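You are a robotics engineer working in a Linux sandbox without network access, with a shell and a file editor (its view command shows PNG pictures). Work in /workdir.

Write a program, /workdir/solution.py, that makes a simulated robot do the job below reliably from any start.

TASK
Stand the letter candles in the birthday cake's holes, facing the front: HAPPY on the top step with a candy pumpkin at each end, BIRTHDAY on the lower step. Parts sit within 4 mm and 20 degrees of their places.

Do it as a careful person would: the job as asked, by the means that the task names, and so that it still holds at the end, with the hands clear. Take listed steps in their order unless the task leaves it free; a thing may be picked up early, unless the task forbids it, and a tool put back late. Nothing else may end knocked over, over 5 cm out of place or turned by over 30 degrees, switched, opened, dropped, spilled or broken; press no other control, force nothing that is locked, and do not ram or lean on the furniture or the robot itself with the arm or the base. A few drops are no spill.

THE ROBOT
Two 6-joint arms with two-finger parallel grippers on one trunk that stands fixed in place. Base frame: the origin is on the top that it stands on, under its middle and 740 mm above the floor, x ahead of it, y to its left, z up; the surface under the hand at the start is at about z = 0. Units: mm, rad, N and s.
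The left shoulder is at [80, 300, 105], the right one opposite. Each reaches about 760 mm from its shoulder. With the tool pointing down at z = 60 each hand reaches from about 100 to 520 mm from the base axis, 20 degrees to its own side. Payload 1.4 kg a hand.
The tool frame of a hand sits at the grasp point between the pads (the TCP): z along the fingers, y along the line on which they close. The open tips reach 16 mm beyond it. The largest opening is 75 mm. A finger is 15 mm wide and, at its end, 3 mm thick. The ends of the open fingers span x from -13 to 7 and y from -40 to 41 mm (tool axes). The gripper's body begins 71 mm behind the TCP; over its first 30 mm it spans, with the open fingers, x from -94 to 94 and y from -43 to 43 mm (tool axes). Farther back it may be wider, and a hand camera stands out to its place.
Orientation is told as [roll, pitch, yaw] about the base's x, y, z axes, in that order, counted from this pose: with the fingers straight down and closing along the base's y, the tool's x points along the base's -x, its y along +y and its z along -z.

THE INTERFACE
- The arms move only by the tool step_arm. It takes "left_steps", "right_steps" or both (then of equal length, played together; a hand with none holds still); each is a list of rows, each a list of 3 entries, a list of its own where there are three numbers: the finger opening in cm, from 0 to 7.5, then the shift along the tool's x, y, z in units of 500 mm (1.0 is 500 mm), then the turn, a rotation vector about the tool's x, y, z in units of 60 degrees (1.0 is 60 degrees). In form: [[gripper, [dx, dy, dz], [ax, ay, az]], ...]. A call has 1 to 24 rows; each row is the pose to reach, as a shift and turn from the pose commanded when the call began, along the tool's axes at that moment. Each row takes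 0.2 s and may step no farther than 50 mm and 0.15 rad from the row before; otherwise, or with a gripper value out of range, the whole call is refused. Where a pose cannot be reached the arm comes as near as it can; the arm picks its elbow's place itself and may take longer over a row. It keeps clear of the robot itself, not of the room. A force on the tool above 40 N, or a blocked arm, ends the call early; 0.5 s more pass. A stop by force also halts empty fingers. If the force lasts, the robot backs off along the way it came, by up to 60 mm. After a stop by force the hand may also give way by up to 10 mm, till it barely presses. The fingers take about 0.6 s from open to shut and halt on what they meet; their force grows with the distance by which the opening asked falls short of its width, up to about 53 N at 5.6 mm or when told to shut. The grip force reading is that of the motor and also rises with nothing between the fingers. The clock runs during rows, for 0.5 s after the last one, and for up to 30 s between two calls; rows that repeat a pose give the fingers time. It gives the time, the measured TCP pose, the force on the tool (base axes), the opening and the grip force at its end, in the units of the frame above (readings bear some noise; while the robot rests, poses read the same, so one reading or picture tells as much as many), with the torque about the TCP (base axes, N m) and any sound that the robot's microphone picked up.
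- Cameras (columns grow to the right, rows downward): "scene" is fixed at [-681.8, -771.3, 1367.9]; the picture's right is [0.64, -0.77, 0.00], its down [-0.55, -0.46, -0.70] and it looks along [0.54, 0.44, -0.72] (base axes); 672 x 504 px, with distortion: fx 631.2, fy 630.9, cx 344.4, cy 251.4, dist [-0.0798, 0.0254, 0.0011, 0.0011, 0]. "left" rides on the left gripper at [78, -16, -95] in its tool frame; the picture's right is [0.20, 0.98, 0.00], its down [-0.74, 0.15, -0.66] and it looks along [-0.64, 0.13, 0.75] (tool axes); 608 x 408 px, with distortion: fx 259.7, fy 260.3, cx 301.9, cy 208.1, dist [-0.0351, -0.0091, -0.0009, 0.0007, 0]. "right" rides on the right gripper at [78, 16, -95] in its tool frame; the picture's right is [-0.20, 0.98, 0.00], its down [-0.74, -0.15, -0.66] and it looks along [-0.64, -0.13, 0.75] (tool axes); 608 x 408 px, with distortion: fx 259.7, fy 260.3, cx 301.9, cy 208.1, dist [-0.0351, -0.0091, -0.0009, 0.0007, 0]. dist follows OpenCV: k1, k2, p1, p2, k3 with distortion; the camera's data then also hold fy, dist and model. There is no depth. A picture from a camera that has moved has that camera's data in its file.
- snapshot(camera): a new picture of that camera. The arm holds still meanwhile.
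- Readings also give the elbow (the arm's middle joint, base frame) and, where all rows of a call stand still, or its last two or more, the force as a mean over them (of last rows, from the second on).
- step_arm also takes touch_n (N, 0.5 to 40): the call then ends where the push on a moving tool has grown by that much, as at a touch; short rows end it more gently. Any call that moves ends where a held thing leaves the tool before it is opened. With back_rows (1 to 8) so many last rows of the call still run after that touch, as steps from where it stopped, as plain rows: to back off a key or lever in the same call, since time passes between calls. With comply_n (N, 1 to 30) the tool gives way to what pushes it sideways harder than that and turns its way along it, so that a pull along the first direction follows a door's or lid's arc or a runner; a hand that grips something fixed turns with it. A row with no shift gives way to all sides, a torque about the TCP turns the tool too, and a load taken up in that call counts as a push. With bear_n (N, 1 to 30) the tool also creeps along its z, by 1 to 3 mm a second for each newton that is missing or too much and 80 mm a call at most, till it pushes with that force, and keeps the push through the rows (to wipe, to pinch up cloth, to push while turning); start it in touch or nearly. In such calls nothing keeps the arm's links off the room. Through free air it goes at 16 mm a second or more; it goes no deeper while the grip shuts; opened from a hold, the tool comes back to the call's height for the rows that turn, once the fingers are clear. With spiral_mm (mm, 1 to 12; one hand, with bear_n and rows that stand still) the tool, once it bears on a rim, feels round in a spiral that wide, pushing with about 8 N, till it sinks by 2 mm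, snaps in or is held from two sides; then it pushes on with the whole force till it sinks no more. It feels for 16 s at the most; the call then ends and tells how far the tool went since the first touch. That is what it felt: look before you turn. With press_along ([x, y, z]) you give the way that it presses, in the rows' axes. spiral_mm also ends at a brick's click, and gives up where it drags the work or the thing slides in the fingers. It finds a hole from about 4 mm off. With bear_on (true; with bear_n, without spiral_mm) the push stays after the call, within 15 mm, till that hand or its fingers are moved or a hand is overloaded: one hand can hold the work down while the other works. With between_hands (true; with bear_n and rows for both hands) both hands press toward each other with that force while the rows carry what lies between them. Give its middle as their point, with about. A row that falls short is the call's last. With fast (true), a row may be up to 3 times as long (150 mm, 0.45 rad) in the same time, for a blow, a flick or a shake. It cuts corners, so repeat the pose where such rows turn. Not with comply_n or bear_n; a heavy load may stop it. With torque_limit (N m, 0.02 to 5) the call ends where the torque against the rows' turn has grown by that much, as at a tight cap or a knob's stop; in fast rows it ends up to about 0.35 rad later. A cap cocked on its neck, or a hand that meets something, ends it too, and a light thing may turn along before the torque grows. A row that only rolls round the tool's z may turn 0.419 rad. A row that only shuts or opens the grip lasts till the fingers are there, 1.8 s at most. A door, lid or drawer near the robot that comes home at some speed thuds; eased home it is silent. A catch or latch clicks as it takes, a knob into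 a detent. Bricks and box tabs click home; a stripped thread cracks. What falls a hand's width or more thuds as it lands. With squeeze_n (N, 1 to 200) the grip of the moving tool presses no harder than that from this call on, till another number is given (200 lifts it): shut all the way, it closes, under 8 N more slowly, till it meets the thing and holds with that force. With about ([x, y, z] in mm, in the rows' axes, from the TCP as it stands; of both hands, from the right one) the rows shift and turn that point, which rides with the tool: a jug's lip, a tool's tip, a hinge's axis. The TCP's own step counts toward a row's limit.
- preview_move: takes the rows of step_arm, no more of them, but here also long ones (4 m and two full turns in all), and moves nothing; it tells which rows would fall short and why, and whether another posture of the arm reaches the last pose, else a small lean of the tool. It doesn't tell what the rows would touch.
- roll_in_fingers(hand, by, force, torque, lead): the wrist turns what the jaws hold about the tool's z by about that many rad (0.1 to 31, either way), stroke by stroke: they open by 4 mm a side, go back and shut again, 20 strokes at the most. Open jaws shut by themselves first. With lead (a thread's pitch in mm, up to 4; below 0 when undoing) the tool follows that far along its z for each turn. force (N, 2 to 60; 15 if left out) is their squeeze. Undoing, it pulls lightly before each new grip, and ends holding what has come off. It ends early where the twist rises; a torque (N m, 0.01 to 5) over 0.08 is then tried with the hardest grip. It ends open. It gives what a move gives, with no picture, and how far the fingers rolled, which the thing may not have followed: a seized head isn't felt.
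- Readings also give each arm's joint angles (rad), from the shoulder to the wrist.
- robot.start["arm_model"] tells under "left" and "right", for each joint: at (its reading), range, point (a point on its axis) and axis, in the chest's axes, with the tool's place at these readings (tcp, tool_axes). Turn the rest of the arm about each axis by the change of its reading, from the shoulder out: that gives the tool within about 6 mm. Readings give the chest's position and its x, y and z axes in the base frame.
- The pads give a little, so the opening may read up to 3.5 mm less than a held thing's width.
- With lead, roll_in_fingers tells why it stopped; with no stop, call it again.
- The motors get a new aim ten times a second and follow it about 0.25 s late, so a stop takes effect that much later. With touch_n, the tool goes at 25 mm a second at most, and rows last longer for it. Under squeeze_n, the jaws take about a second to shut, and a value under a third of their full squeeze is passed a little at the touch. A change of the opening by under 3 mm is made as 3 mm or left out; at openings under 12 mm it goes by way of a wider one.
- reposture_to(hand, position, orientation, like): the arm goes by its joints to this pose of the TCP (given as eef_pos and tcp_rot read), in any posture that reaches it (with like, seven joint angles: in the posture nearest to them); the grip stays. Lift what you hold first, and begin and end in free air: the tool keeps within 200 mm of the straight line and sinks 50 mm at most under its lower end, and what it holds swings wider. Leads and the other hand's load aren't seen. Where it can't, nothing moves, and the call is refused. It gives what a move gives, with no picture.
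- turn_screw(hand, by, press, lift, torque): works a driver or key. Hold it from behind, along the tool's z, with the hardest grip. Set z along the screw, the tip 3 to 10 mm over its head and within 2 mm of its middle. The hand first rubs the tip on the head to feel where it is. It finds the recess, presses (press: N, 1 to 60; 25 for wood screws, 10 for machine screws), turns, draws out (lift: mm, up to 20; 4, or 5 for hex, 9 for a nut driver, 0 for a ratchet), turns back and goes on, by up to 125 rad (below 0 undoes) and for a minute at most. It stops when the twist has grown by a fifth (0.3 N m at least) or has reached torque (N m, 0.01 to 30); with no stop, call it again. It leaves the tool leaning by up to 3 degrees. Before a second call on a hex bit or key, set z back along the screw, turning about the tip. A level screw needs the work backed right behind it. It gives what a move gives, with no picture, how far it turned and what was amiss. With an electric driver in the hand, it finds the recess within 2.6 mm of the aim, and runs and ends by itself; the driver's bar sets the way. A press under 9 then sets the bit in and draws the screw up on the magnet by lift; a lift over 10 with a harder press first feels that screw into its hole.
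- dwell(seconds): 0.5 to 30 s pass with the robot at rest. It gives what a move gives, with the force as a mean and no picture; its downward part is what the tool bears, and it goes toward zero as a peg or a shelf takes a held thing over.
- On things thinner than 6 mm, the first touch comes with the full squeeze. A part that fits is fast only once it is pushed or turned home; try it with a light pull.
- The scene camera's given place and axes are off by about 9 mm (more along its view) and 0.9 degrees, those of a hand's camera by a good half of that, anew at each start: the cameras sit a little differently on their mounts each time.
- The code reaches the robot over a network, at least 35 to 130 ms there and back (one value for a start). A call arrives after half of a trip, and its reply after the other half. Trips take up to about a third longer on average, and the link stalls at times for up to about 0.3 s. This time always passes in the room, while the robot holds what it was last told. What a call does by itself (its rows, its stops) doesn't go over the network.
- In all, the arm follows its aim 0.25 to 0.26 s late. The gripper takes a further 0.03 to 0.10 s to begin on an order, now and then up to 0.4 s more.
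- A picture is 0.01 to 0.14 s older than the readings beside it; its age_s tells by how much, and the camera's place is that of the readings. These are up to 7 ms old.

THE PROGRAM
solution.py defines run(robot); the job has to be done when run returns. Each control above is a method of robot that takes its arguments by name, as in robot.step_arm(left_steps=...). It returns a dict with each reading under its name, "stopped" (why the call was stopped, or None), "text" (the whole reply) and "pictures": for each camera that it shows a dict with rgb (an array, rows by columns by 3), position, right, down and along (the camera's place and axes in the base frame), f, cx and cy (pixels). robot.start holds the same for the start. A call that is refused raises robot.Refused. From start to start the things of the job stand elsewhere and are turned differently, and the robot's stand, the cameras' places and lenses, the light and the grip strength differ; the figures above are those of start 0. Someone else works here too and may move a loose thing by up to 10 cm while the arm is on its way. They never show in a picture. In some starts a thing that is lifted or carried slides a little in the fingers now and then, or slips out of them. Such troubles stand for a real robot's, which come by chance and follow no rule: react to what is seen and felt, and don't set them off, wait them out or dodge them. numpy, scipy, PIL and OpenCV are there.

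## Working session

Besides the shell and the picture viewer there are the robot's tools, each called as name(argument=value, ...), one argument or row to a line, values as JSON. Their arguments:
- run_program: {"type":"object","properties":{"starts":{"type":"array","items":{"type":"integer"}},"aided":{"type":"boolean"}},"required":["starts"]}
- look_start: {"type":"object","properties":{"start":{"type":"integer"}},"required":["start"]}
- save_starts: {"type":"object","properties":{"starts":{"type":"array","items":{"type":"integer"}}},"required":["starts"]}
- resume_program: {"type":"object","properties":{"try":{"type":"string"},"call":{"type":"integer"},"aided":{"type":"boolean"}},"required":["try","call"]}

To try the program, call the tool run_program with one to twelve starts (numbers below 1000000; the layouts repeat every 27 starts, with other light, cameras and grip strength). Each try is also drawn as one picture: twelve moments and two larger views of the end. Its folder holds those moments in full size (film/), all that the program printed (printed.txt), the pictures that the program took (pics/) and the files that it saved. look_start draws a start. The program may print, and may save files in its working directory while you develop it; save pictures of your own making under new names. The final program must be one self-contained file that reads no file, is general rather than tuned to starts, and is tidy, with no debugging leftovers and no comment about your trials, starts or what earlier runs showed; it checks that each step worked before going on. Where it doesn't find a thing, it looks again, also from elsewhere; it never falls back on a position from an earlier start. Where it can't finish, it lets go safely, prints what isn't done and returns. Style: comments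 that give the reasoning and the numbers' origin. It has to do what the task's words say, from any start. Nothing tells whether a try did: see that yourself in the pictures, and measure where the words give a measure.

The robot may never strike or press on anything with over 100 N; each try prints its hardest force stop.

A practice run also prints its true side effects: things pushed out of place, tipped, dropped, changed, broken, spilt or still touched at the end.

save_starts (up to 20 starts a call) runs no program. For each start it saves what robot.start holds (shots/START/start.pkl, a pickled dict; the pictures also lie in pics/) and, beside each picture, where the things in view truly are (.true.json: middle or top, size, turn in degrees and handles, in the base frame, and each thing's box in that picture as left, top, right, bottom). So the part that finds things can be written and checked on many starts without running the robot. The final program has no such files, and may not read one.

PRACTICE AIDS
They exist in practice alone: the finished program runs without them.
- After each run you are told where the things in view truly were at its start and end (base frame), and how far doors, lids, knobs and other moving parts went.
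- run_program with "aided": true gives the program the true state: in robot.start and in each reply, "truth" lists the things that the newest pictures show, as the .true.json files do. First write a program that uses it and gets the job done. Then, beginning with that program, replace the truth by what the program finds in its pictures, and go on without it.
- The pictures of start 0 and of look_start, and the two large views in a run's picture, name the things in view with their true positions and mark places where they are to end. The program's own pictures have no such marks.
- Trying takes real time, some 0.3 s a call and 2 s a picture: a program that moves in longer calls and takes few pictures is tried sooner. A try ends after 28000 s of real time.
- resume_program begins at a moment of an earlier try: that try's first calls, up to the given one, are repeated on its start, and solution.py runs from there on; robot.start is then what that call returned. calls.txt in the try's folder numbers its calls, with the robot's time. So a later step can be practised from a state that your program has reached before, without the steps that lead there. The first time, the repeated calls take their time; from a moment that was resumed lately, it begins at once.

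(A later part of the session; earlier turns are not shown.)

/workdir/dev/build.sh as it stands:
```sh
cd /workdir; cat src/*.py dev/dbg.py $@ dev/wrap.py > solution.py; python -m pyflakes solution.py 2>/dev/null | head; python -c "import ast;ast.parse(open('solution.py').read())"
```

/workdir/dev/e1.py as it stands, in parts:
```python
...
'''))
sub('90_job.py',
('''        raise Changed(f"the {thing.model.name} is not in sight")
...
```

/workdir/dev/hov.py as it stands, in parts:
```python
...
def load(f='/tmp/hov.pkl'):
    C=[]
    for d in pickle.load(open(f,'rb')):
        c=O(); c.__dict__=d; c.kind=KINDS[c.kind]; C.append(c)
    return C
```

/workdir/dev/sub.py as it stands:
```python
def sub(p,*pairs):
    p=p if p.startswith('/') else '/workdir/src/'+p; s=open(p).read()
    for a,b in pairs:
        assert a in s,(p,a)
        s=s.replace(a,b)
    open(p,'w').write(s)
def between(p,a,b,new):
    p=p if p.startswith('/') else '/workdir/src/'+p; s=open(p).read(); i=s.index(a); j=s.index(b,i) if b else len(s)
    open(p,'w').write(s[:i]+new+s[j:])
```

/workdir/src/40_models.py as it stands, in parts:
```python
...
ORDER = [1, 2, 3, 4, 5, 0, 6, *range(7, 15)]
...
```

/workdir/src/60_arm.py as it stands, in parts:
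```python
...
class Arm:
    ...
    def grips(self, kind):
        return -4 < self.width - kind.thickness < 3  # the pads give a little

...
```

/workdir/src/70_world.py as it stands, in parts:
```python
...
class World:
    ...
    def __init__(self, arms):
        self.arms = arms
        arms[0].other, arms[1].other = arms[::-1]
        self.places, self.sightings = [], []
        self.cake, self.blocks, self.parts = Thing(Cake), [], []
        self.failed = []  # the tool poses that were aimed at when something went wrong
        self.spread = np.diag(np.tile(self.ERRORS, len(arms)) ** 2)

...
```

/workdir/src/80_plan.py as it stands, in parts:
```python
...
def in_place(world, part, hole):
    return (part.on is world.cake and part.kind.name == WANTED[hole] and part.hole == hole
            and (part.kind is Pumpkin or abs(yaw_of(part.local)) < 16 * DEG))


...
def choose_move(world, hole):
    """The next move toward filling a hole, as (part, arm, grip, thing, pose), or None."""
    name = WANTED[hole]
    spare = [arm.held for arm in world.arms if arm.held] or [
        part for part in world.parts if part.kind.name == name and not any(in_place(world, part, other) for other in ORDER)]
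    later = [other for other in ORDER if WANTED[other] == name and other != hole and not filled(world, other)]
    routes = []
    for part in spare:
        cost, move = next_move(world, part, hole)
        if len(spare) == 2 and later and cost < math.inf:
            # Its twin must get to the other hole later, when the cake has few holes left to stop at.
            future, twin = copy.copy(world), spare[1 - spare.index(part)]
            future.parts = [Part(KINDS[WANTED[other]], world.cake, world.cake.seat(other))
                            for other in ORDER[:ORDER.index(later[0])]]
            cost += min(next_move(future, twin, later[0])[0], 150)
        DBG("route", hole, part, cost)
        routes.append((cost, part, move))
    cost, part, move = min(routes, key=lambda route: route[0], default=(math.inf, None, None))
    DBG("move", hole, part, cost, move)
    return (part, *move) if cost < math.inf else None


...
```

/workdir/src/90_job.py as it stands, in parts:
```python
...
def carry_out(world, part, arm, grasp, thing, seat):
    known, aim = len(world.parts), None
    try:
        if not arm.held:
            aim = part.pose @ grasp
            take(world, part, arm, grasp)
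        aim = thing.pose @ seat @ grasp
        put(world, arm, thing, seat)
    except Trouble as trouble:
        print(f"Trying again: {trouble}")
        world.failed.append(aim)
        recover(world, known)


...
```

```bash
cd /workdir/dev && cat ../runs/020_start1/printed.txt | cut -c1-260 | sed 's/\.0//g'
```

```text
s 101.7 [394.4, 352.8, 48.9] [0.2, 2.9, 8.9] 24.8  [('candy pu', [395, 349, 30], 43, 0), ('letter b', [339, 334, 37], -73, 0), ('letter r', [404, 408, 37], -66, 0)]
d 107.4 [396.9, 355.7, 50.3] [-1.3, 1.2, 9.2] 24.4  [('candy pu', [397, 351, 30], 45, 0), ('letter b', [343, 335, 37], -71, 0), ('letter r', [405, 411, 37], -62, 0)]
(4, 1, 0) 110.4 [399.2, 357.4, 50.7] [0.7, 3.5, 9.6] 24.4  [('candy pu', [399, 352, 30], 45, 0), ('letter b', [345, 336, 37], -68, 0), ('letter r', [407, 412, 37], -59, 0)]
(4, 1, 0) 113.4 [402.1, 358.9, 49.6] [-1.6, 1.9, 9.7] 24.7  [('candy pu', [402, 352, 30], 45, 0), ('letter b', [348, 335, 37], -67, 0), ('letter r', [408, 412, 37], -56, 0)]
(4, 1, 0) 116.6 [406.5, 359.1, 50.3] [-1.4, 2.3, 8] 24.7  [('candy pu', [407, 351, 30], 45, 1), ('letter b', [352, 335, 37], -63, 0), ('letter r', [413, 411, 37], -53, 0)]
(4, 1, 0) 119.6 [410.6, 355.7, 50.5] [-1.5, 1, 5.8] 23.9  [('candy pu', [411, 347, 30], 44, 1), ('letter b', [357, 332, 37], -62, 0), ('letter r', [418, 407, 37], -51, 0)]
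(4, 1, 0) 122.6 [413.9, 359.8, 50.1] [1.9, 0.4, 5.7] 23.9  [('candy pu', [414, 350, 30], 45, 1), ('letter b', [359, 334, 37], -61, 0), ('letter r', [420, 410, 37], -48, 0)]
(4, 1, 0) 125.7 [419.1, 361.7, 50.7] [-3.6, 1.3, 7.3] 24.6  [('candy pu', [419, 352, 30], 46, 1), ('letter b', [364, 335, 37], -60, 0), ('letter r', [425, 412, 37], -45, 0)]
(4, 1, 0) 128.7 [423.4, 362.5, 51.4] [-1.4, -0.2, 13.3] 24.4  [('candy pu', [423, 353, 30], 45, 0), ('letter b', [369, 337, 37], -60, 0), ('letter r', [430, 413, 37], -42, 0)]
(4, 1, 0) 131.7 [425.4, 366.2, 51.9] [-1.8, 4.1, 7.4] 24.4  [('candy pu', [425, 356, 30], 47, 0), ('letter b', [371, 338, 37], -60, 0), ('letter r', [430, 416, 37], -38, 0)]
d 142.4 [429.1, 366.9, 51.4] [-0.1, 3.1, 9.8] 23.1  [('candy pu', [429, 353, 31], 49, 0), ('letter b', [376, 333, 37], -59, 0), ('letter r', [432, 413, 37], -33, 0)]
(0, 0, 4) 144.2 [430.9, 362.8, 53.3] [0, 0.7, 5.6] 0 stopped in row 6 (le [('candy pu', [426, 340, 30], 48, 0), ('letter b', [373, 320, 37], -58, 0), ('letter r', [430, 400, 37], -32, 0)]
(0, 0, 4) 146 [431.2, 363.2, 55.8] [0, 0.2, -1.6] 0  [('candy pu', [426, 339, 30], 48, 1), ('letter b', [372, 320, 37], -58, 0), ('letter r', [430, 400, 37], -32, 0)]
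(0, 0, 4) 147.9 [432.4, 363.7, 60.6] [-2, -0.6, -2.2] 0  [('candy pu', [426, 339, 30], 48, 1), ('letter b', [372, 320, 37], -58, 0), ('letter r', [430, 400, 37], -32, 0)]
(0, 0, 4) 149.7 [432.6, 364, 63.8] [-1.7, -0.5, -2.2] 0  [('candy pu', [426, 339, 30], 48, 1), ('letter b', [372, 320, 37], -58, 0), ('letter r', [430, 400, 37], -32, 0)]
(0, 0, 4) 151.5 [431.5, 363.8, 67] [0.8, -0.8, -3] 0  [('candy pu', [426, 339, 30], 48, 1), ('letter b', [372, 320, 37], -58, 0), ('letter r', [430, 400, 37], -32, 0)]
(0, 0, 4) 153.4 [430.9, 363.8, 71] [1.9, 1, -3.6] 0  [('candy pu', [426, 339, 30], 48, 1), ('letter b', [372, 320, 37], -58, 0), ('letter r', [430, 400, 37], -32, 0)]
(0, 0, 4) 155.2 [431.9, 363.2, 75.2] [1.4, 0.9, -2.4] 0  [('candy pu', [425, 339, 30], 48, 1), ('letter b', [372, 320, 37], -58, 0), ('letter r', [430, 400, 37], -32, 0)]
(0, 0, 4) 157.1 [431.7, 363, 78.5] [-1.3, 0.5, -3] 0  [('candy pu', [425, 339, 30], 48, 1), ('letter b', [372, 320, 37], -58, 0), ('letter r', [430, 400, 37], -32, 0)]
calls 20 real 148 cpu 1
                                                                                                                                                                                                                                                                    
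```

```bash
cd /workdir/dev && cat > /tmp/e.py <<'E'
import sys; sys.path.insert(0,'/workdir/dev')
from sub import *
sub('70_world.py',('''        self.spread = np.diag(np.tile''','''        self.slips = collections.Counter()  # for each (thing, kind) that was taken and lost
        self.spread = np.diag(np.tile'''))
sub('80_plan.py',('''        part for part in world.parts if part.kind.name == name and not any(in_place(world, part, other) for other in ORDER)]
''','''        part for part in world.parts
        if part.kind.name == name and not any(in_place(world, part, other) for other in ORDER)
        and world.slips[part.on, part.kind] < 2]  # one that stays behind twice is stuck, and drags its block about
'''))
sub('90_job.py',('''    known, aim = len(world.parts), None
''','''    known, source, aim = len(world.parts), part.on, None
'''),('''        world.failed.append(aim)
''','''        world.failed.append(aim)
        world.slips[source, part.kind] += arm.held is part and not arm.grips(part.kind)
'''))
E
python /tmp/e.py; sh build.sh; export OMP_NUM_THREADS=1; (timeout 500 python p3.py 3 16 5 > /tmp/p3a.txt 2>&1 &) ; timeout 500 python p3.py 3 8 20; sleep 20; cat /tmp/p3a.txt
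```

```text
8 -16 17  H:R287L239 A:L234 P:L209 P:R314L220 Y:L214 p:R314 p:L225 B:L257 I:R339 R:L269 T:R324 H:R362 D:L258 A:L271 Y:R310 spare [0.03, 0.03] 2 [np.True_, np.True_] 68
20 -174 16  H:R213 A:L294 P:R220 P:R206 Y:R215 p:R227 p:L337 B:L347 I:R293L294 R:L314 T:R265 H:R243 D:L306 A:L292 Y:L279 spare [0.02, 0.03] 2 [np.True_, np.True_] 71
16 -92 16  H:R256 A:L362L236 P:L220 P:R238 Y:R242 p:L219 p:R230 B:L266 I:R260 R:L268 T:R327 H:R305 D:L304 A:L331 Y:L310 spare [0.03, 0.03] 2 [np.True_, np.True_] 57
5 -13 15  H:R290 A:L232 P:L211 P:R283 Y:L212 p:R363 p:L236 B:L317 I:R305 R:L318 T:R288 H:R308 D:L228 A:L245 Y:R328 spare [0.03, 0.03] 2 [np.True_, np.True_] 54
```

run_program(
  starts=[16,5,8,11,15,17,18,20,21,22,23,24],
  aided=true,
)

```text
start 16: the program ran to its end; ended at 1412 s after 1012 calls; force stops 0; side effects: none; picture: runs/021_start16/film.png
truly, at the start (base frame, mm): birthday cake middle [295.0, 38.0, 52.0], turned -92.0 degrees; candy pumpkin middle [353.0, 341.0, 31.0], turned -83.0 degrees; letter h candle middle [308.0, -266.0, 37.0], turned -133.0 degrees; letter a candle middle [272.0, 452.0, 37.0], turned -87.0 degrees; letter p candle middle [343.0, -357.0, 37.0], turned -128.0 degrees; letter p candle middle [273.0, 285.0, 37.0], turned -80.0 degrees; letter y candle middle [406.0, -265.0, 37.0], turned -117.0 degrees; candy pumpkin middle [245.0, -359.0, 31.0], turned -133.0 degrees; letter b candle middle [273.0, 341.0, 37.0], turned -87.0 degrees; letter i candle middle [311.0, -404.0, 37.0], turned -128.0 degrees; letter r candle middle [352.0, 397.0, 37.0], turned -80.0 degrees; letter t candle middle [340.0, -220.0, 37.0], turned -117.0 degrees; letter h candle middle [374.0, -311.0, 37.0], turned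 -133.0 degrees; letter d candle middle [272.0, 397.0, 37.0], turned -87.0 degrees; letter a candle middle [353.0, 285.0, 37.0], turned -94.0 degrees; letter y candle middle [352.0, 453.0, 37.0], turned -80.0 degrees
truly, at the end (base frame, mm): birthday cake middle [295.0, 39.0, 52.0], turned -92.0 degrees; candy pumpkin middle [340.0, 139.0, 111.0], turned 65.0 degrees; letter h candle middle [338.0, 107.0, 117.0], turned -92.0 degrees; letter a candle middle [337.0, 73.0, 117.0], turned -91.0 degrees; letter p candle middle [336.0, 5.0, 117.0], turned -92.0 degrees; letter p candle middle [337.0, 39.0, 117.0], turned -92.0 degrees; letter y candle middle [333.0, -30.0, 117.0], turned -92.0 degrees; candy pumpkin middle [333.0, -64.0, 111.0], turned 18.0 degrees; letter b candle middle [254.0, 161.0, 71.0], turned -92.0 degrees; letter i candle middle [251.0, 125.0, 71.0], turned -90.0 degrees; letter r candle middle [253.0, 93.0, 71.0], turned -92.0 degrees; letter t candle middle [252.0, 56.0, 71.0], turned -92.0 degrees; letter h candle middle [249.0, 24.0, 71.0], turned -93.0 degrees; letter d candle middle [249.0, -9.0, 71.0], turned -91.0 degrees; letter a candle middle [248.0, -45.0, 71.0], turned -92.0 degrees; letter y candle middle [247.0, -80.0, 71.0], turned -92.0 degrees

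start 5: the program ran to its end; ended at 1527 s after 1094 calls; force stops 0; side effects: none; picture: runs/021_start5/film.png
truly, at the start (base frame, mm): birthday cake middle [273.0, -28.0, 52.0], turned -13.0 degrees; candy pumpkin middle [354.0, 288.0, 31.0], turned -74.0 degrees; letter h candle middle [267.0, -337.0, 37.0], turned -84.0 degrees; letter a candle middle [258.0, 387.0, 37.0], turned -78.0 degrees; letter p candle middle [359.0, -370.0, 37.0], turned -79.0 degrees; letter p candle middle [283.0, 221.0, 37.0], turned -71.0 degrees; letter y candle middle [330.0, -262.0, 37.0], turned -68.0 degrees; candy pumpkin middle [297.0, -445.0, 31.0], turned -84.0 degrees; letter b candle middle [275.0, 277.0, 37.0], turned -78.0 degrees; letter i candle middle [374.0, -425.0, 37.0], turned -79.0 degrees; letter r candle middle [346.0, 344.0, 37.0], turned -71.0 degrees; letter t candle middle [253.0, -283.0, 37.0], turned -68.0 degrees; letter h candle middle [344.0, -316.0, 37.0], turned -84.0 degrees; letter d candle middle [266.0, 332.0, 37.0], turned -78.0 degrees; letter a candle middle [362.0, 233.0, 37.0], turned -85.0 degrees; letter y candle middle [337.0, 399.0, 37.0], turned -71.0 degrees
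truly, at the end (base frame, mm): birthday cake middle [273.0, -28.0, 52.0], turned -13.0 degrees; candy pumpkin middle [382.0, -9.0, 111.0], turned 6.0 degrees; letter h candle middle [216.0, 30.0, 117.0], turned -16.0 degrees; letter a candle middle [249.0, 19.0, 117.0], turned -11.0 degrees; letter p candle middle [314.0, 7.0, 117.0], turned -14.0 degrees; letter p candle middle [281.0, 13.0, 117.0], turned -13.0 degrees; letter y candle middle [379.0, -96.0, 71.0], turned -13.0 degrees; candy pumpkin middle [182.0, 36.0, 111.0], turned 86.0 degrees; letter b candle middle [146.0, -44.0, 71.0], turned -13.0 degrees; letter i candle middle [182.0, -51.0, 71.0], turned -13.0 degrees; letter r candle middle [212.0, -58.0, 71.0], turned -10.0 degrees; letter t candle middle [246.0, -68.0, 71.0], turned -13.0 degrees; letter h candle middle [281.0, -75.0, 71.0], turned -13.0 degrees; letter d candle middle [312.0, -82.0, 71.0], turned -12.0 degrees; letter a candle middle [347.0, -90.0, 71.0], turned -13.0 degrees; letter y candle middle [347.0, -3.0, 117.0], turned -13.0 degrees

start 8: the program ran to its end; ended at 1774 s after 1173 calls; force stops 0; side effects: none; picture: runs/021_start8/film.png
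truly, at the start (base frame, mm): birthday cake middle [326.0, 50.0, 52.0], turned -16.0 degrees; candy pumpkin middle [424.0, 325.0, 31.0], turned -71.0 degrees; letter h candle middle [338.0, -297.0, 37.0], turned -83.0 degrees; letter a candle middle [323.0, 418.0, 37.0], turned -75.0 degrees; letter p candle middle [431.0, -329.0, 37.0], turned -78.0 degrees; letter p candle middle [357.0, 254.0, 37.0], turned -68.0 degrees; letter y candle middle [400.0, -221.0, 37.0], turned -67.0 degrees; candy pumpkin middle [369.0, -405.0, 31.0], turned -83.0 degrees; letter b candle middle [346.0, 308.0, 37.0], turned -75.0 degrees; letter i candle middle [446.0, -383.0, 37.0], turned -78.0 degrees; letter r candle middle [413.0, 380.0, 37.0], turned -68.0 degrees; letter t candle middle [323.0, -243.0, 37.0], turned -67.0 degrees; letter h candle middle [415.0, -275.0, 37.0], turned -83.0 degrees; letter d candle middle [335.0, 363.0, 37.0], turned -75.0 degrees; letter a candle middle [436.0, 270.0, 37.0], turned -82.0 degrees; letter y candle middle [401.0, 434.0, 37.0], turned -68.0 degrees
truly, at the end (base frame, mm): birthday cake middle [326.0, 50.0, 52.0], turned -16.0 degrees; candy pumpkin middle [434.0, 62.0, 111.0], turned -8.0 degrees; letter h candle middle [270.0, 109.0, 117.0], turned -16.0 degrees; letter a candle middle [303.0, 99.0, 117.0], turned -16.0 degrees; letter p candle middle [369.0, 82.0, 117.0], turned -17.0 degrees; letter p candle middle [336.0, 90.0, 117.0], turned -16.0 degrees; letter y candle middle [429.0, -26.0, 71.0], turned -16.0 degrees; candy pumpkin middle [239.0, 118.0, 111.0], turned 5.0 degrees; letter b candle middle [198.0, 42.0, 71.0], turned -16.0 degrees; letter i candle middle [232.0, 31.0, 71.0], turned -16.0 degrees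; letter r candle middle [263.0, 23.0, 71.0], turned -16.0 degrees; letter t candle middle [297.0, 12.0, 71.0], turned -16.0 degrees; letter h candle middle [330.0, 3.0, 71.0], turned -16.0 degrees; letter d candle middle [364.0, -7.0, 71.0], turned -16.0 degrees; letter a candle middle [394.0, -15.0, 71.0], turned -16.0 degrees; letter y candle middle [401.0, 71.0, 117.0], turned -16.0 degrees

start 11: the program ran to its end; ended at 2062 s after 1396 calls; force stops 0; side effects: none; picture: runs/021_start11/film.png
truly, at the start (base frame, mm): birthday cake middle [278.0, 11.0, 52.0], turned -18.0 degrees; candy pumpkin middle [426.0, 335.0, 31.0], turned -91.0 degrees; letter h candle middle [364.0, -266.0, 37.0], turned -97.0 degrees; letter a candle middle [363.0, 457.0, 37.0], turned -95.0 degrees; letter p candle middle [445.0, -320.0, 37.0], turned -92.0 degrees; letter p candle middle [338.0, 291.0, 37.0], turned -88.0 degrees; letter y candle middle [442.0, -208.0, 37.0], turned -81.0 degrees; candy pumpkin middle [367.0, -378.0, 31.0], turned -97.0 degrees; letter b candle middle [347.0, 347.0, 37.0], turned -95.0 degrees; letter i candle middle [447.0, -376.0, 37.0], turned -92.0 degrees; letter r candle middle [434.0, 390.0, 37.0], turned -88.0 degrees; letter t candle middle [362.0, -210.0, 37.0], turned -81.0 degrees; letter h candle middle [444.0, -264.0, 37.0], turned -97.0 degrees; letter d candle middle [355.0, 402.0, 37.0], turned -95.0 degrees; letter a candle middle [417.0, 279.0, 37.0], turned -102.0 degrees; letter y candle middle [442.0, 446.0, 37.0], turned -88.0 degrees
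truly, at the end (base frame, mm): birthday cake middle [278.0, 11.0, 52.0], turned -18.0 degrees; candy pumpkin middle [388.0, 19.0, 110.0], turned 140.0 degrees; letter h candle middle [225.0, 72.0, 117.0], turned -16.0 degrees; letter a candle middle [347.0, -57.0, 71.0], turned -19.0 degrees; letter p candle middle [290.0, 53.0, 117.0], turned -23.0 degrees; letter p candle middle [322.0, 40.0, 117.0], turned -14.0 degrees; letter y candle middle [379.0, -68.0, 71.0], turned -18.0 degrees; candy pumpkin middle [193.0, 82.0, 111.0], turned 93.0 degrees; letter b candle middle [150.0, 7.0, 71.0], turned -19.0 degrees; letter i candle middle [182.0, -4.0, 71.0], turned -18.0 degrees; letter r candle middle [214.0, -15.0, 71.0], turned -19.0 degrees; letter t candle middle [249.0, -24.0, 71.0], turned -18.0 degrees; letter h candle middle [282.0, -36.0, 71.0], turned -19.0 degrees; letter d candle middle [312.0, -46.0, 71.0], turned -18.0 degrees; letter a candle middle [258.0, 63.0, 117.0], turned -20.0 degrees; letter y candle middle [357.0, 29.0, 117.0], turned -20.0 degrees

start 15: the program ran to its end; ended at 1554 s after 1062 calls; force stops 0; side effects: none; picture: runs/021_start15/film.png
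truly, at the start (base frame, mm): birthday cake middle [281.0, 8.0, 52.0], turned -180.0 degrees; candy pumpkin middle [356.0, 308.0, 31.0], turned -84.0 degrees; letter h candle middle [283.0, -301.0, 37.0], turned -79.0 degrees; letter a candle middle [277.0, 421.0, 37.0], turned -88.0 degrees; letter p candle middle [377.0, -325.0, 37.0], turned -74.0 degrees; letter p candle middle [275.0, 253.0, 37.0], turned -81.0 degrees; letter y candle middle [338.0, -220.0, 37.0], turned -63.0 degrees; candy pumpkin middle [321.0, -406.0, 31.0], turned -79.0 degrees; letter b candle middle [276.0, 309.0, 37.0], turned -88.0 degrees; letter i candle middle [396.0, -378.0, 37.0], turned -74.0 degrees; letter r candle middle [357.0, 364.0, 37.0], turned -81.0 degrees; letter t candle middle [263.0, -248.0, 37.0], turned -63.0 degrees; letter h candle middle [358.0, -273.0, 37.0], turned -79.0 degrees; letter d candle middle [277.0, 365.0, 37.0], turned -88.0 degrees; letter a candle middle [355.0, 252.0, 37.0], turned -95.0 degrees; letter y candle middle [357.0, 420.0, 37.0], turned -81.0 degrees
truly, at the end (base frame, mm): birthday cake middle [281.0, 8.0, 52.0], turned -180.0 degrees; candy pumpkin middle [179.0, -36.0, 111.0], turned -173.0 degrees; letter h candle middle [349.0, -32.0, 117.0], turned -180.0 degrees; letter a candle middle [317.0, -33.0, 117.0], turned -179.0 degrees; letter p candle middle [283.0, -33.0, 117.0], turned -179.0 degrees; letter p candle middle [249.0, -34.0, 117.0], turned -178.0 degrees; letter y candle middle [162.0, 52.0, 71.0], turned -179.0 degrees; candy pumpkin middle [384.0, -34.0, 111.0], turned -53.0 degrees; letter b candle middle [401.0, 53.0, 71.0], turned -179.0 degrees; letter i candle middle [367.0, 52.0, 71.0], turned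 180.0 degrees; letter r candle middle [333.0, 53.0, 71.0], turned -179.0 degrees; letter t candle middle [298.0, 52.0, 71.0], turned -180.0 degrees; letter h candle middle [265.0, 52.0, 71.0], turned -180.0 degrees; letter d candle middle [231.0, 51.0, 71.0], turned -180.0 degrees; letter a candle middle [197.0, 50.0, 71.0], turned -179.0 degrees; letter y candle middle [212.0, -36.0, 117.0], turned 179.0 degrees

start 17: the program ran to its end; ended at 1502 s after 1078 calls; force stops 0; side effects: none; picture: runs/021_start17/film.png
truly, at the start (base frame, mm): birthday cake middle [323.0, 22.0, 52.0], turned -93.0 degrees; candy pumpkin middle [420.0, 344.0, 31.0], turned -78.0 degrees; letter h candle middle [365.0, -290.0, 37.0], turned -94.0 degrees; letter a candle middle [330.0, 448.0, 37.0], turned -82.0 degrees; letter p candle middle [449.0, -340.0, 37.0], turned -89.0 degrees; letter p candle middle [345.0, 281.0, 37.0], turned -75.0 degrees; letter y candle middle [440.0, -228.0, 37.0], turned -78.0 degrees; candy pumpkin middle [374.0, -402.0, 31.0], turned -94.0 degrees; letter b candle middle [340.0, 337.0, 37.0], turned -82.0 degrees; letter i candle middle [454.0, -396.0, 37.0], turned -89.0 degrees; letter r candle middle [415.0, 399.0, 37.0], turned -75.0 degrees; letter t candle middle [360.0, -235.0, 37.0], turned -78.0 degrees; letter h candle middle [445.0, -284.0, 37.0], turned -94.0 degrees; letter d candle middle [335.0, 392.0, 37.0], turned -82.0 degrees; letter a candle middle [425.0, 288.0, 37.0], turned -89.0 degrees; letter y candle middle [410.0, 455.0, 37.0], turned -75.0 degrees
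truly, at the end (base frame, mm): birthday cake middle [323.0, 22.0, 52.0], turned -93.0 degrees; letter h candle middle [368.0, 87.0, 117.0], turned -93.0 degrees; letter a candle middle [275.0, -60.0, 71.0], turned -93.0 degrees; letter p candle middle [363.0, -12.0, 117.0], turned -92.0 degrees; letter p candle middle [365.0, 22.0, 117.0], turned -92.0 degrees; letter y candle middle [361.0, -50.0, 117.0], turned -89.0 degrees; candy pumpkin middle [360.0, -81.0, 111.0], turned 17.0 degrees; letter b candle middle [285.0, 144.0, 71.0], turned -93.0 degrees; letter i candle middle [285.0, 110.0, 71.0], turned -93.0 degrees; letter r candle middle [282.0, 76.0, 71.0], turned -93.0 degrees; letter t candle middle [280.0, 40.0, 71.0], turned -92.0 degrees; letter h candle middle [278.0, 5.0, 71.0], turned -93.0 degrees; letter d candle middle [278.0, -25.0, 71.0], turned -93.0 degrees; letter a candle middle [368.0, 53.0, 117.0], turned -93.0 degrees; letter y candle middle [273.0, -96.0, 71.0], turned -93.0 degrees; candle block middle [378.0, 368.0, 14.0], turned -85.0 degrees

start 18: the program ran to its end; ended at 1583 s after 1139 calls; force stops 0; side effects: none; picture: runs/021_start18/film.png
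truly, at the start (base frame, mm): birthday cake middle [223.0, -14.0, 52.0], turned -90.0 degrees; candy pumpkin middle [315.0, 300.0, 31.0], turned -79.0 degrees; letter h candle middle [206.0, -305.0, 37.0], turned -102.0 degrees; letter p candle middle [282.0, -366.0, 37.0], turned -97.0 degrees; letter p candle middle [238.0, 240.0, 37.0], turned -76.0 degrees; letter y candle middle [289.0, -254.0, 37.0], turned -86.0 degrees; candy pumpkin middle [199.0, -417.0, 31.0], turned -102.0 degrees; letter b candle middle [235.0, 296.0, 37.0], turned -83.0 degrees; letter i candle middle [279.0, -422.0, 37.0], turned -97.0 degrees; letter r candle middle [311.0, 356.0, 37.0], turned -76.0 degrees; letter t candle middle [209.0, -249.0, 37.0], turned -86.0 degrees; letter h candle middle [286.0, -310.0, 37.0], turned -102.0 degrees; letter d candle middle [232.0, 351.0, 37.0], turned -83.0 degrees; letter a candle middle [318.0, 245.0, 37.0], turned -90.0 degrees; letter y candle middle [308.0, 412.0, 37.0], turned -76.0 degrees; topper block middle [244.0, -336.0, 14.0], turned -93.0 degrees
truly, at the end (base frame, mm): birthday cake middle [223.0, -14.0, 52.0], turned -90.0 degrees; candy pumpkin middle [265.0, 87.0, 111.0], turned -81.0 degrees; letter h candle middle [179.0, -32.0, 71.0], turned -90.0 degrees; letter a candle middle [266.0, 19.0, 117.0], turned -89.0 degrees; letter p candle middle [264.0, -46.0, 117.0], turned -89.0 degrees; letter p candle middle [264.0, -12.0, 117.0], turned -89.0 degrees; letter y candle middle [265.0, -80.0, 117.0], turned -89.0 degrees; candy pumpkin middle [265.0, -114.0, 111.0], turned 47.0 degrees; letter b candle middle [179.0, 106.0, 71.0], turned -90.0 degrees; letter i candle middle [178.0, 70.0, 71.0], turned -89.0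 degrees; letter r candle middle [179.0, 38.0, 71.0], turned -89.0 degrees; letter t candle middle [179.0, 4.0, 71.0], turned -90.0 degrees; letter h candle middle [264.0, 56.0, 117.0], turned -89.0 degrees; letter d candle middle [180.0, -64.0, 71.0], turned -89.0 degrees; letter a candle middle [179.0, -100.0, 71.0], turned -89.0 degrees; letter y candle middle [180.0, -135.0, 71.0], turned -90.0 degrees

start 20: the program ran to its end; ended at 1705 s after 1124 calls; force stops 0; side effects: none; picture: runs/021_start20/film.png
truly, at the start (base frame, mm): birthday cake middle [236.0, -22.0, 52.0], turned -174.0 degrees; candy pumpkin middle [347.0, 252.0, 31.0], turned -79.0 degrees; letter h candle middle [251.0, -380.0, 37.0], turned -108.0 degrees; letter a candle middle [260.0, 358.0, 37.0], turned -83.0 degrees; letter p candle middle [322.0, -447.0, 37.0], turned -103.0 degrees; letter y candle middle [338.0, -336.0, 37.0], turned -92.0 degrees; candy pumpkin middle [234.0, -491.0, 31.0], turned -108.0 degrees; letter i candle middle [313.0, -502.0, 37.0], turned -103.0 degrees; letter r candle middle [344.0, 307.0, 37.0], turned -76.0 degrees; letter t candle middle [259.0, -324.0, 37.0], turned -92.0 degrees; letter h candle middle [330.0, -392.0, 37.0], turned -108.0 degrees; letter d candle middle [264.0, 302.0, 37.0], turned -83.0 degrees; letter a candle middle [351.0, 196.0, 37.0], turned -90.0 degrees; letter y candle middle [340.0, 363.0, 37.0], turned -76.0 degrees; candle block middle [305.0, 277.0, 14.0], turned -86.0 degrees; topper block middle [286.0, -413.0, 14.0], turned -99.0 degrees
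truly, at the end (base frame, mm): birthday cake middle [236.0, -22.0, 52.0], turned -174.0 degrees; candy pumpkin middle [139.0, -76.0, 111.0], turned -106.0 degrees; letter h candle middle [308.0, -56.0, 117.0], turned -174.0 degrees; letter a candle middle [276.0, -61.0, 117.0], turned -174.0 degrees; letter p candle middle [242.0, -63.0, 117.0], turned -174.0 degrees; letter p candle middle [209.0, -66.0, 117.0], turned -173.0 degrees; letter y candle middle [173.0, -69.0, 117.0], turned -169.0 degrees; candy pumpkin middle [341.0, -52.0, 111.0], turned -77.0 degrees; letter b candle middle [351.0, 36.0, 71.0], turned -173.0 degrees; letter i candle middle [315.0, 32.0, 71.0], turned -173.0 degrees; letter r candle middle [284.0, 28.0, 71.0], turned -173.0 degrees; letter t candle middle [250.0, 24.0, 71.0], turned -174.0 degrees; letter h candle middle [214.0, 19.0, 71.0], turned -174.0 degrees; letter d candle middle [179.0, 15.0, 71.0], turned -173.0 degrees; letter a candle middle [147.0, 11.0, 71.0], turned -173.0 degrees; letter y candle middle [114.0, 8.0, 71.0], turned -173.0 degrees

start 21: the program ran to its end; ended at 2259 s after 1568 calls; force stops 0; side effects: none; picture: runs/021_start21/film.png
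truly, at the start (base frame, mm): birthday cake middle [341.0, -122.0, 52.0], turned -91.0 degrees; candy pumpkin middle [426.0, 160.0, 31.0], turned -96.0 degrees; letter h candle middle [310.0, -451.0, 37.0], turned -79.0 degrees; letter a candle middle [374.0, 288.0, 37.0], turned -100.0 degrees; letter p candle middle [405.0, -476.0, 37.0], turned -74.0 degrees; letter p candle middle [335.0, 124.0, 37.0], turned -93.0 degrees; letter y candle middle [366.0, -371.0, 37.0], turned -63.0 degrees; candy pumpkin middle [349.0, -556.0, 31.0], turned -79.0 degrees; letter b candle middle [348.0, 179.0, 37.0], turned -100.0 degrees; letter i candle middle [424.0, -528.0, 37.0], turned -74.0 degrees; letter r candle middle [439.0, 215.0, 37.0], turned -93.0 degrees; letter t candle middle [291.0, -398.0, 37.0], turned -63.0 degrees; letter h candle middle [385.0, -423.0, 37.0], turned -79.0 degrees; letter d candle middle [361.0, 233.0, 37.0], turned -100.0 degrees; letter a candle middle [413.0, 106.0, 37.0], turned -107.0 degrees; letter y candle middle [452.0, 269.0, 37.0], turned -93.0 degrees
truly, at the end (base frame, mm): birthday cake middle [341.0, -122.0, 52.0], turned -91.0 degrees; candy pumpkin middle [385.0, -20.0, 111.0], turned -83.0 degrees; letter h candle middle [386.0, -57.0, 117.0], turned -88.0 degrees; letter a candle middle [383.0, -90.0, 117.0], turned -92.0 degrees; letter p candle middle [382.0, -156.0, 117.0], turned -86.0 degrees; letter p candle middle [382.0, -122.0, 117.0], turned -86.0 degrees; letter y candle middle [293.0, -239.0, 71.0], turned -92.0 degrees; candy pumpkin middle [381.0, -224.0, 111.0], turned 16.0 degrees; letter b candle middle [300.0, -1.0, 71.0], turned -89.0 degrees; letter i candle middle [301.0, -38.0, 71.0],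 turned -90.0 degrees; letter r candle middle [298.0, -69.0, 71.0], turned -91.0 degrees; letter t candle middle [297.0, -106.0, 71.0], turned -92.0 degrees; letter h candle middle [296.0, -140.0, 71.0], turned -85.0 degrees; letter d candle middle [297.0, -171.0, 71.0], turned -89.0 degrees; letter a candle middle [295.0, -206.0, 71.0], turned -92.0 degrees; letter y candle middle [380.0, -192.0, 117.0], turned -95.0 degrees

start 22: the program ran to its end; ended at 1442 s after 1017 calls; force stops 0; side effects: none; picture: runs/021_start22/film.png
truly, at the start (base frame, mm): birthday cake middle [289.0, -74.0, 52.0], turned -87.0 degrees; candy pumpkin middle [386.0, 228.0, 31.0], turned -93.0 degrees; letter h candle middle [303.0, -383.0, 37.0], turned -102.0 degrees; letter a candle middle [327.0, 352.0, 37.0], turned -97.0 degrees; letter p candle middle [379.0, -443.0, 37.0], turned -97.0 degrees; letter p candle middle [298.0, 187.0, 37.0], turned -90.0 degrees; letter y candle middle [386.0, -331.0, 37.0], turned -86.0 degrees; candy pumpkin middle [296.0, -495.0, 31.0], turned -102.0 degrees; letter b candle middle [307.0, 242.0, 37.0], turned -97.0 degrees; letter i candle middle [376.0, -499.0, 37.0], turned -97.0 degrees; letter r candle middle [396.0, 283.0, 37.0], turned -90.0 degrees; letter t candle middle [306.0, -327.0, 37.0], turned -86.0 degrees; letter h candle middle [383.0, -387.0, 37.0], turned -102.0 degrees; letter d candle middle [317.0, 297.0, 37.0], turned -97.0 degrees; letter a candle middle [376.0, 173.0, 37.0], turned -104.0 degrees; letter y candle middle [406.0, 338.0, 37.0], turned -90.0 degrees
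truly, at the end (base frame, mm): birthday cake middle [289.0, -75.0, 52.0], turned -87.0 degrees; candy pumpkin middle [327.0, 28.0, 111.0], turned -81.0 degrees; letter h candle middle [329.0, -6.0, 117.0], turned -88.0 degrees; letter a candle middle [328.0, -37.0, 117.0], turned -86.0 degrees; letter p candle middle [332.0, -105.0, 117.0], turned -89.0 degrees; letter p candle middle [330.0, -71.0, 117.0], turned -86.0 degrees; letter y candle middle [250.0, -196.0, 71.0], turned -91.0 degrees; candy pumpkin middle [335.0, -174.0, 111.0], turned -35.0 degrees; letter b candle middle [240.0, 44.0, 71.0], turned -87.0 degrees; letter i candle middle [240.0, 9.0, 71.0], turned -88.0 degrees; letter r candle middle [244.0, -25.0, 71.0], turned -87.0 degrees; letter t candle middle [245.0, -61.0, 71.0], turned -88.0 degrees; letter h candle middle [246.0, -95.0, 71.0], turned -88.0 degrees; letter d candle middle [247.0, -126.0, 71.0], turned -87.0 degrees; letter a candle middle [249.0, -163.0, 71.0], turned -87.0 degrees; letter y candle middle [333.0, -139.0, 117.0], turned -88.0 degrees

start 23: the program ran to its end; ended at 1590 s after 1159 calls; force stops 0; side effects: none; picture: runs/021_start23/film.png
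truly, at the start (base frame, mm): birthday cake middle [328.0, 91.0, 52.0], turned -89.0 degrees; candy pumpkin middle [449.0, 399.0, 31.0], turned -84.0 degrees; letter h candle middle [350.0, -198.0, 37.0], turned -112.0 degrees; letter a candle middle [371.0, 513.0, 37.0], turned -88.0 degrees; letter p candle middle [416.0, -271.0, 37.0], turned -107.0 degrees; letter p candle middle [368.0, 345.0, 37.0], turned -81.0 degrees; letter y candle middle [441.0, -162.0, 37.0], turned -96.0 degrees; candy pumpkin middle [325.0, -307.0, 31.0], turned -112.0 degrees; letter b candle middle [369.0, 401.0, 37.0], turned -88.0 degrees; letter i candle middle [403.0, -325.0, 37.0], turned -107.0 degrees; letter r candle middle [450.0, 455.0, 37.0], turned -81.0 degrees; letter t candle middle [363.0, -144.0, 37.0], turned -96.0 degrees; letter h candle middle [428.0, -216.0, 37.0], turned -112.0 degrees; letter d candle middle [370.0, 457.0, 37.0], turned -88.0 degrees; letter a candle middle [447.0, 343.0, 37.0], turned -95.0 degrees; letter y candle middle [451.0, 511.0, 37.0], turned -81.0 degrees
truly, at the end (base frame, mm): birthday cake middle [329.0, 91.0, 52.0], turned -89.0 degrees; candy pumpkin middle [368.0, 195.0, 111.0], turned 102.0 degrees; letter h candle middle [368.0, 161.0, 117.0], turned -91.0 degrees; letter a candle middle [369.0, 127.0, 117.0], turned -85.0 degrees; letter p candle middle [370.0, 59.0, 117.0], turned -85.0 degrees; letter p candle middle [369.0, 93.0, 117.0], turned -85.0 degrees; letter y candle middle [370.0, 24.0, 117.0], turned -90.0 degrees; candy pumpkin middle [373.0, -11.0, 111.0], turned 9.0 degrees; letter b candle middle [281.0, 211.0, 71.0], turned -85.0 degrees; letter i candle middle [284.0, 176.0, 71.0], turned -88.0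 degrees; letter r candle middle [283.0, 143.0, 71.0], turned -89.0 degrees; letter t candle middle [285.0, 105.0, 71.0], turned -89.0 degrees; letter h candle middle [285.0, 71.0, 71.0], turned -89.0 degrees; letter d candle middle [285.0, 40.0, 71.0], turned -88.0 degrees; letter a candle middle [286.0, 6.0, 71.0], turned -89.0 degrees; letter y candle middle [286.0, -30.0, 71.0], turned -89.0 degrees

start 24: the program ran to its end; ended at 1566 s after 1123 calls; force stops 0; side effects: none; picture: runs/021_start24/film.png
truly, at the start (base frame, mm): birthday cake middle [279.0, -25.0, 52.0], turned -91.0 degrees; candy pumpkin middle [380.0, 308.0, 31.0], turned -64.0 degrees; letter h candle middle [299.0, -328.0, 37.0], turned -82.0 degrees; letter a candle middle [268.0, 387.0, 37.0], turned -68.0 degrees; letter p candle middle [392.0, -357.0, 37.0], turned -77.0 degrees; letter p candle middle [323.0, 229.0, 37.0], turned -61.0 degrees; letter y candle middle [359.0, -250.0, 37.0], turned -66.0 degrees; candy pumpkin middle [332.0, -435.0, 31.0], turned -82.0 degrees; letter b candle middle [304.0, 281.0, 37.0], turned -68.0 degrees; letter i candle middle [409.0, -411.0, 37.0], turned -77.0 degrees; letter r candle middle [362.0, 361.0, 37.0], turned -61.0 degrees; letter t candle middle [282.0, -274.0, 37.0], turned -66.0 degrees; letter h candle middle [375.0, -304.0, 37.0], turned -82.0 degrees; letter d candle middle [286.0, 334.0, 37.0], turned -68.0 degrees; letter a candle middle [398.0, 255.0, 37.0], turned -75.0 degrees; letter y candle middle [343.0, 413.0, 37.0], turned -61.0 degrees
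truly, at the end (base frame, mm): birthday cake middle [279.0, -25.0, 52.0], turned -91.0 degrees; candy pumpkin middle [323.0, 75.0, 111.0], turned -70.0 degrees; letter h candle middle [322.0, 43.0, 117.0], turned -91.0 degrees; letter a candle middle [322.0, 8.0, 117.0], turned -91.0 degrees; letter p candle middle [320.0, -58.0, 117.0], turned -90.0 degrees; letter p candle middle [321.0, -24.0, 117.0], turned -90.0 degrees; letter y candle middle [322.0, -94.0, 117.0], turned -91.0 degrees; candy pumpkin middle [318.0, -127.0, 111.0], turned 20.0 degrees; letter b candle middle [238.0, 97.0, 71.0], turned -91.0 degrees; letter i candle middle [238.0, 59.0, 71.0], turned -92.0 degrees; letter r candle middle [236.0, 29.0, 71.0], turned -91.0 degrees; letter t candle middle [237.0, -7.0, 71.0], turned -91.0 degrees; letter h candle middle [235.0, -41.0, 71.0], turned -92.0 degrees; letter d candle middle [234.0, -73.0, 71.0], turned -91.0 degrees; letter a candle middle [235.0, -110.0, 71.0], turned -90.0 degrees; letter y candle middle [232.0, -145.0, 71.0], turned -90.0 degrees
```

```bash
cd /workdir && ls runs/021_start17 && for s in 16 5 8 11 15 17 18 20 21 22 23 24; do echo "== $s: $(grep -E '^(All|Not done|Stopped|calls)' runs/021_start$s/printed.txt | tr '\n' ' ') moves $(grep -c MOVE runs/021_start$s/printed.txt)"; grep -n -E "Trying|Traceback" runs/021_start$s/printed.txt; done
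cat > dev/fin.py <<'E'
import pickle,sys,math,numpy as np
H=np.array([(34*(i-3),42,104) for i in range(7)]+[(34*(i-3.5),-44,58) for i in range(8)],float)
W=["pumpkin", *"happy", "pumpkin", *"birthday"]
for run in sys.argv[1:]:
    L=pickle.load(open(f'/workdir/runs/{run}/log.pkl','rb')); got={}
    for n,k,r in L:
        T=(r.get('truth') or []) if isinstance(r,dict) else []
        c=[t for t in T if 'cake' in t['name']]
        if not c: continue
        c=c[0]; a=math.radians(c['yaw'])
        for p in T:
            d=np.array(p['centre'])-[c['centre'][0],c['centre'][1],0]; d=np.array([d[0]*math.cos(a)+d[1]*math.sin(a),-d[0]*math.sin(a)+d[1]*math.cos(a),d[2]])
            h=np.linalg.norm(H[:,:2]-d[:2],axis=1).argmin()
            nm='pumpkin' if 'pumpkin' in p['name'] else p['name'].split()[1]
            if nm==W[h] and np.linalg.norm(H[h,:2]-d[:2])<12: got[h]=(np.linalg.norm(H[h,:2]-d[:2]),d[2]-H[h,2]-(7 if nm=='pumpkin' else 13),0 if nm=='pumpkin' else (p['yaw']-c['yaw']+180)%360-180,p['tilt'])
    A=np.array(list(got.values()))
    print(run,len(got),'max xy %.1f z %.0f yaw %.0f tilt %.0f'%tuple(np.abs(A).max(axis=0)),'xy',np.sort(A[:,0])[::-1][:5].round(1),'tilts',np.sort(A[:,3])[::-1][:5])
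E
python dev/fin.py $(ls runs | grep ^021)
```

```text
calls.txt
film
film.png
log.pkl
notes.pkl
pics
printed.txt
solution.py
== 16: All 15 parts stand in their holes. calls 1013 real 2687 cpu 303  moves 16
== 5: All 15 parts stand in their holes. calls 1095 real 2909 cpu 321  moves 20
97:Trying again: the Y stands otherwise than planned
169:Trying again: the B stands otherwise than planned
261:Trying again: the R stands otherwise than planned
== 8: All 15 parts stand in their holes. calls 1174 real 3263 cpu 394  moves 18
389:Trying again: the cake is out of sight
== 11: All 15 parts stand in their holes. calls 1397 real 3758 cpu 494  moves 22
467:Trying again: the cake is out of sight
== 15: All 15 parts stand in their holes. calls 1063 real 2830 cpu 344  moves 18
57:Trying again: the P stands otherwise than planned
== 17: All 15 parts stand in their holes. calls 1079 real 2837 cpu 300  moves 16
== 18: All 15 parts stand in their holes. calls 1140 real 2994 cpu 368  moves 17
== 20: All 15 parts stand in their holes. calls 1125 real 3177 cpu 366  moves 19
167:Trying again: the B stands otherwise than planned
259:Trying again: the R stands otherwise than planned
== 21: All 15 parts stand in their holes. calls 1569 real 3969 cpu 484  moves 22
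== 22: All 15 parts stand in their holes. calls 1018 real 2687 cpu 309  moves 17
162:Trying again: the pumpkin stands otherwise than planned
== 23: All 15 parts stand in their holes. calls 1160 real 2984 cpu 327  moves 17
== 24: All 15 parts stand in their holes. calls 1124 real 2901 cpu 329  moves 18
83:Trying again: the P stands otherwise than planned
021_start11 15 max xy 2.3 z 1 yaw 5 tilt 5 xy [2.3 1.9 1.8 1.8 1.7] tilts [5. 5. 5. 5. 5.]
021_start15 15 max xy 2.2 z 0 yaw 2 tilt 5 xy [2.2 2.2 2.2 2.2 2. ] tilts [5. 5. 5. 5. 5.]
021_start16 15 max xy 3.0 z 0 yaw 2 tilt 5 xy [3.  2.  1.9 1.9 1.7] tilts [5. 5. 5. 5. 5.]
021_start17 15 max xy 2.3 z 0 yaw 4 tilt 5 xy [2.3 2.3 2.2 2.2 1.9] tilts [5. 5. 5. 5. 5.]
021_start18 15 max xy 2.2 z 0 yaw 1 tilt 5 xy [2.2 2.2 2.2 2.2 2. ] tilts [5. 5. 5. 5. 5.]
021_start20 15 max xy 2.8 z 0 yaw 5 tilt 5 xy [2.8 2.2 2.2 2.1 2. ] tilts [5. 5. 5. 5. 5.]
021_start21 15 max xy 3.1 z 0 yaw 6 tilt 5 xy [3.1 2.9 2.3 2.2 1.9] tilts [5. 5. 5. 5. 5.]
021_start22 15 max xy 2.7 z 0 yaw 4 tilt 5 xy [2.7 2.3 2.3 2.2 2.1] tilts [5. 5. 5. 5. 5.]
021_start23 15 max xy 2.6 z 0 yaw 4 tilt 5 xy [2.6 2.4 2.3 2.2 2.2] tilts [5. 5. 5. 5. 5.]
021_start24 15 max xy 2.4 z 0 yaw 1 tilt 5 xy [2.4 2.3 2.2 2.2 2.2] tilts [5. 5. 5. 5. 5.]
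021_start5 15 max xy 2.3 z 0 yaw 3 tilt 5 xy [2.3 2.  1.9 1.8 1.8] tilts [5. 5. 5. 5. 5.]
021_start8 15 max xy 2.2 z 0 yaw 1 tilt 5 xy [2.2 2.2 2.1 2.  2. ] tilts [5. 5. 5. 5. 5.]
```

```bash
cd /workdir && python - <<'E'
import re,glob,numpy as np
allm=[]
for f in sorted(glob.glob('runs/021_*/printed.txt')):
    t=open(f).read(); rows=[]
    for blk in re.split(r'MOVE',t)[1:]:
        D=re.findall(r'hold turn (\S+) shift \[(.*?)\] left \[(.*?)\] \[(\d+)\] h(\S+) steer \[(.*?)\] tip \[(.*?)\] doubt (\S+)',blk)
        if not D: continue
        turn=max(abs(float(d[0])) for d in D); sh=max(np.abs(np.array(d[1].split(),float)).max() for d in D)
        m2=[(np.linalg.norm(np.array(d[6].split(),float)[:2]),float(d[6].split()[2]),int(d[3])) for d in D if d[4]=='-2']
        rows.append((len(D),turn,sh,m2,int(D[0][3]))); allm+=[m[:2] for m in m2]
    print(f.split('/')[1],'iters',[r[0] for r in rows],'maxturn %.1f maxshift %.1f'%(max(r[1] for r in rows),max(r[2] for r in rows)),'big',[(round(m[0],1),m[2]) for r in rows for m in r[3] if m[0]>1.7])
A=np.array(allm); print(len(A),np.percentile(A[:,0],[50,90,99,100]),np.percentile(A[:,1],[0,5,50,95,100]))
E
python dev/an.py $(ls runs | grep ^021) | grep -E "==|!"
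```

```text
021_start11 iters [3, 5, 3, 5, 4, 3, 4, 3, 3, 4, 3, 5, 3, 3, 3, 3, 4, 4, 3, 4, 2, 3] maxturn 3.8 maxshift 5.6 big [(np.float64(2.5), 124)]
021_start15 iters [3, 3, 4, 3, 4, 3, 3, 3, 3, 3, 3, 4, 4, 3, 5, 4, 3] maxturn 3.9 maxshift 3.7 big [(np.float64(1.8), 418), (np.float64(1.8), 1042)]
021_start16 iters [4, 3, 3, 3, 4, 5, 3, 3, 5, 3, 4, 5, 3, 3, 3, 3] maxturn 3.4 maxshift 4.1 big [(np.float64(1.8), 436)]
021_start17 iters [3, 3, 4, 3, 4, 3, 3, 3, 3, 3, 6, 4, 4, 4, 6, 4] maxturn 3.7 maxshift 2.7 big [(np.float64(1.8), 381), (np.float64(2.0), 508), (np.float64(1.9), 714), (np.float64(1.9), 782), (np.float64(1.9), 913), (np.float64(1.9), 1063)]
021_start18 iters [3, 4, 4, 3, 5, 3, 3, 4, 4, 5, 4, 3, 3, 7, 4, 4, 5] maxturn 3.7 maxshift 3.7 big [(np.float64(1.8), 504)]
021_start20 iters [3, 3, 3, 3, 4, 4, 4, 4, 3, 3, 4, 12, 3, 3, 3, 3, 4] maxturn 7.5 maxshift 9.2 big [(np.float64(2.3), 751), (np.float64(2.8), 774), (np.float64(2.1), 787)]
021_start21 iters [4, 4, 5, 4, 6, 4, 4, 3, 3, 3, 5, 3, 5, 3, 3, 4, 3, 7, 4, 3, 4, 4] maxturn 4.6 maxshift 3.6 big [(np.float64(2.0), 1269)]
021_start22 iters [3, 4, 3, 3, 3, 3, 3, 3, 3, 3, 4, 3, 5, 4, 4, 3] maxturn 3.0 maxshift 2.5 big []
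021_start23 iters [4, 3, 3, 3, 3, 5, 3, 4, 3, 3, 4, 3, 6, 3, 6, 3, 4] maxturn 1.7 maxshift 3.6 big [(np.float64(1.9), 83), (np.float64(2.0), 989)]
021_start24 iters [3, 3, 5, 3, 5, 5, 3, 3, 3, 4, 3, 4, 4, 4, 6, 4, 3] maxturn 2.5 maxshift 3.2 big [(np.float64(3.2), 321), (np.float64(1.9), 517), (np.float64(1.7), 578)]
021_start5 iters [3, 3, 3, 3, 3, 4, 4, 3, 4, 3, 4, 3, 3, 3, 4, 3, 3] maxturn 3.4 maxshift 5.8 big []
021_start8 iters [4, 4, 4, 3, 3, 3, 3, 7, 3, 4, 5, 3, 3, 4, 5, 3, 1, 3] maxturn 3.4 maxshift 3.2 big []
217 [0.67082039 1.64246191 2.45429269 3.18904374] [-5.3 -3.6 -1.8 -0.1  0.9]
== 021_start11
      ! 1157 birthday cak (278.0, 11.0, 52.0, -18.0)->(278.0, 11.0, 51.0, -18.0)
      ! 1158 birthday cak (278.0, 11.0, 51.0, -18.0)->(278.0, 11.0, 52.0, -18.0)
== 021_start15
      ! 853 birthday cak (281.0, 8.0, 52.0, -180.0)->(281.0, 8.0, 51.0, -180.0)
      ! 854 birthday cak (281.0, 8.0, 51.0, -180.0)->(281.0, 8.0, 52.0, -180.0)
== 021_start16
== 021_start17
== 021_start18
      ! 499 birthday cak (223.0, -14.0, 52.0, -90.0)->(223.0, -14.0, 51.0, -90.0)
      ! 500 birthday cak (223.0, -14.0, 51.0, -90.0)->(223.0, -14.0, 52.0, -90.0)
== 021_start20
== 021_start21
== 021_start22
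== 021_start23
      ! 511 birthday cak (328.0, 91.0, 52.0, -89.0)->(329.0, 91.0, 51.0, -89.0)
      ! 515 birthday cak (329.0, 91.0, 51.0, -89.0)->(329.0, 91.0, 52.0, -89.0)
      ! 1145 birthday cak (329.0, 91.0, 52.0, -89.0)->(328.0, 91.0, 51.0, -89.0)
      ! 1146 birthday cak (328.0, 91.0, 51.0, -89.0)->(329.0, 91.0, 52.0, -89.0)
== 021_start24
      ! 454 birthday cak (279.0, -25.0, 52.0, -91.0)->(279.0, -25.0, 51.0, -91.0)
      ! 456 birthday cak (279.0, -25.0, 51.0, -91.0)->(279.0, -25.0, 52.0, -91.0)
== 021_start5
== 021_start8
      ! 604 birthday cak (326.0, 50.0, 52.0, -16.0)->(326.0, 50.0, 51.0, -16.0)
      ! 605 birthday cak (326.0, 50.0, 51.0, -16.0)->(326.0, 50.0, 52.0, -16.0)
```

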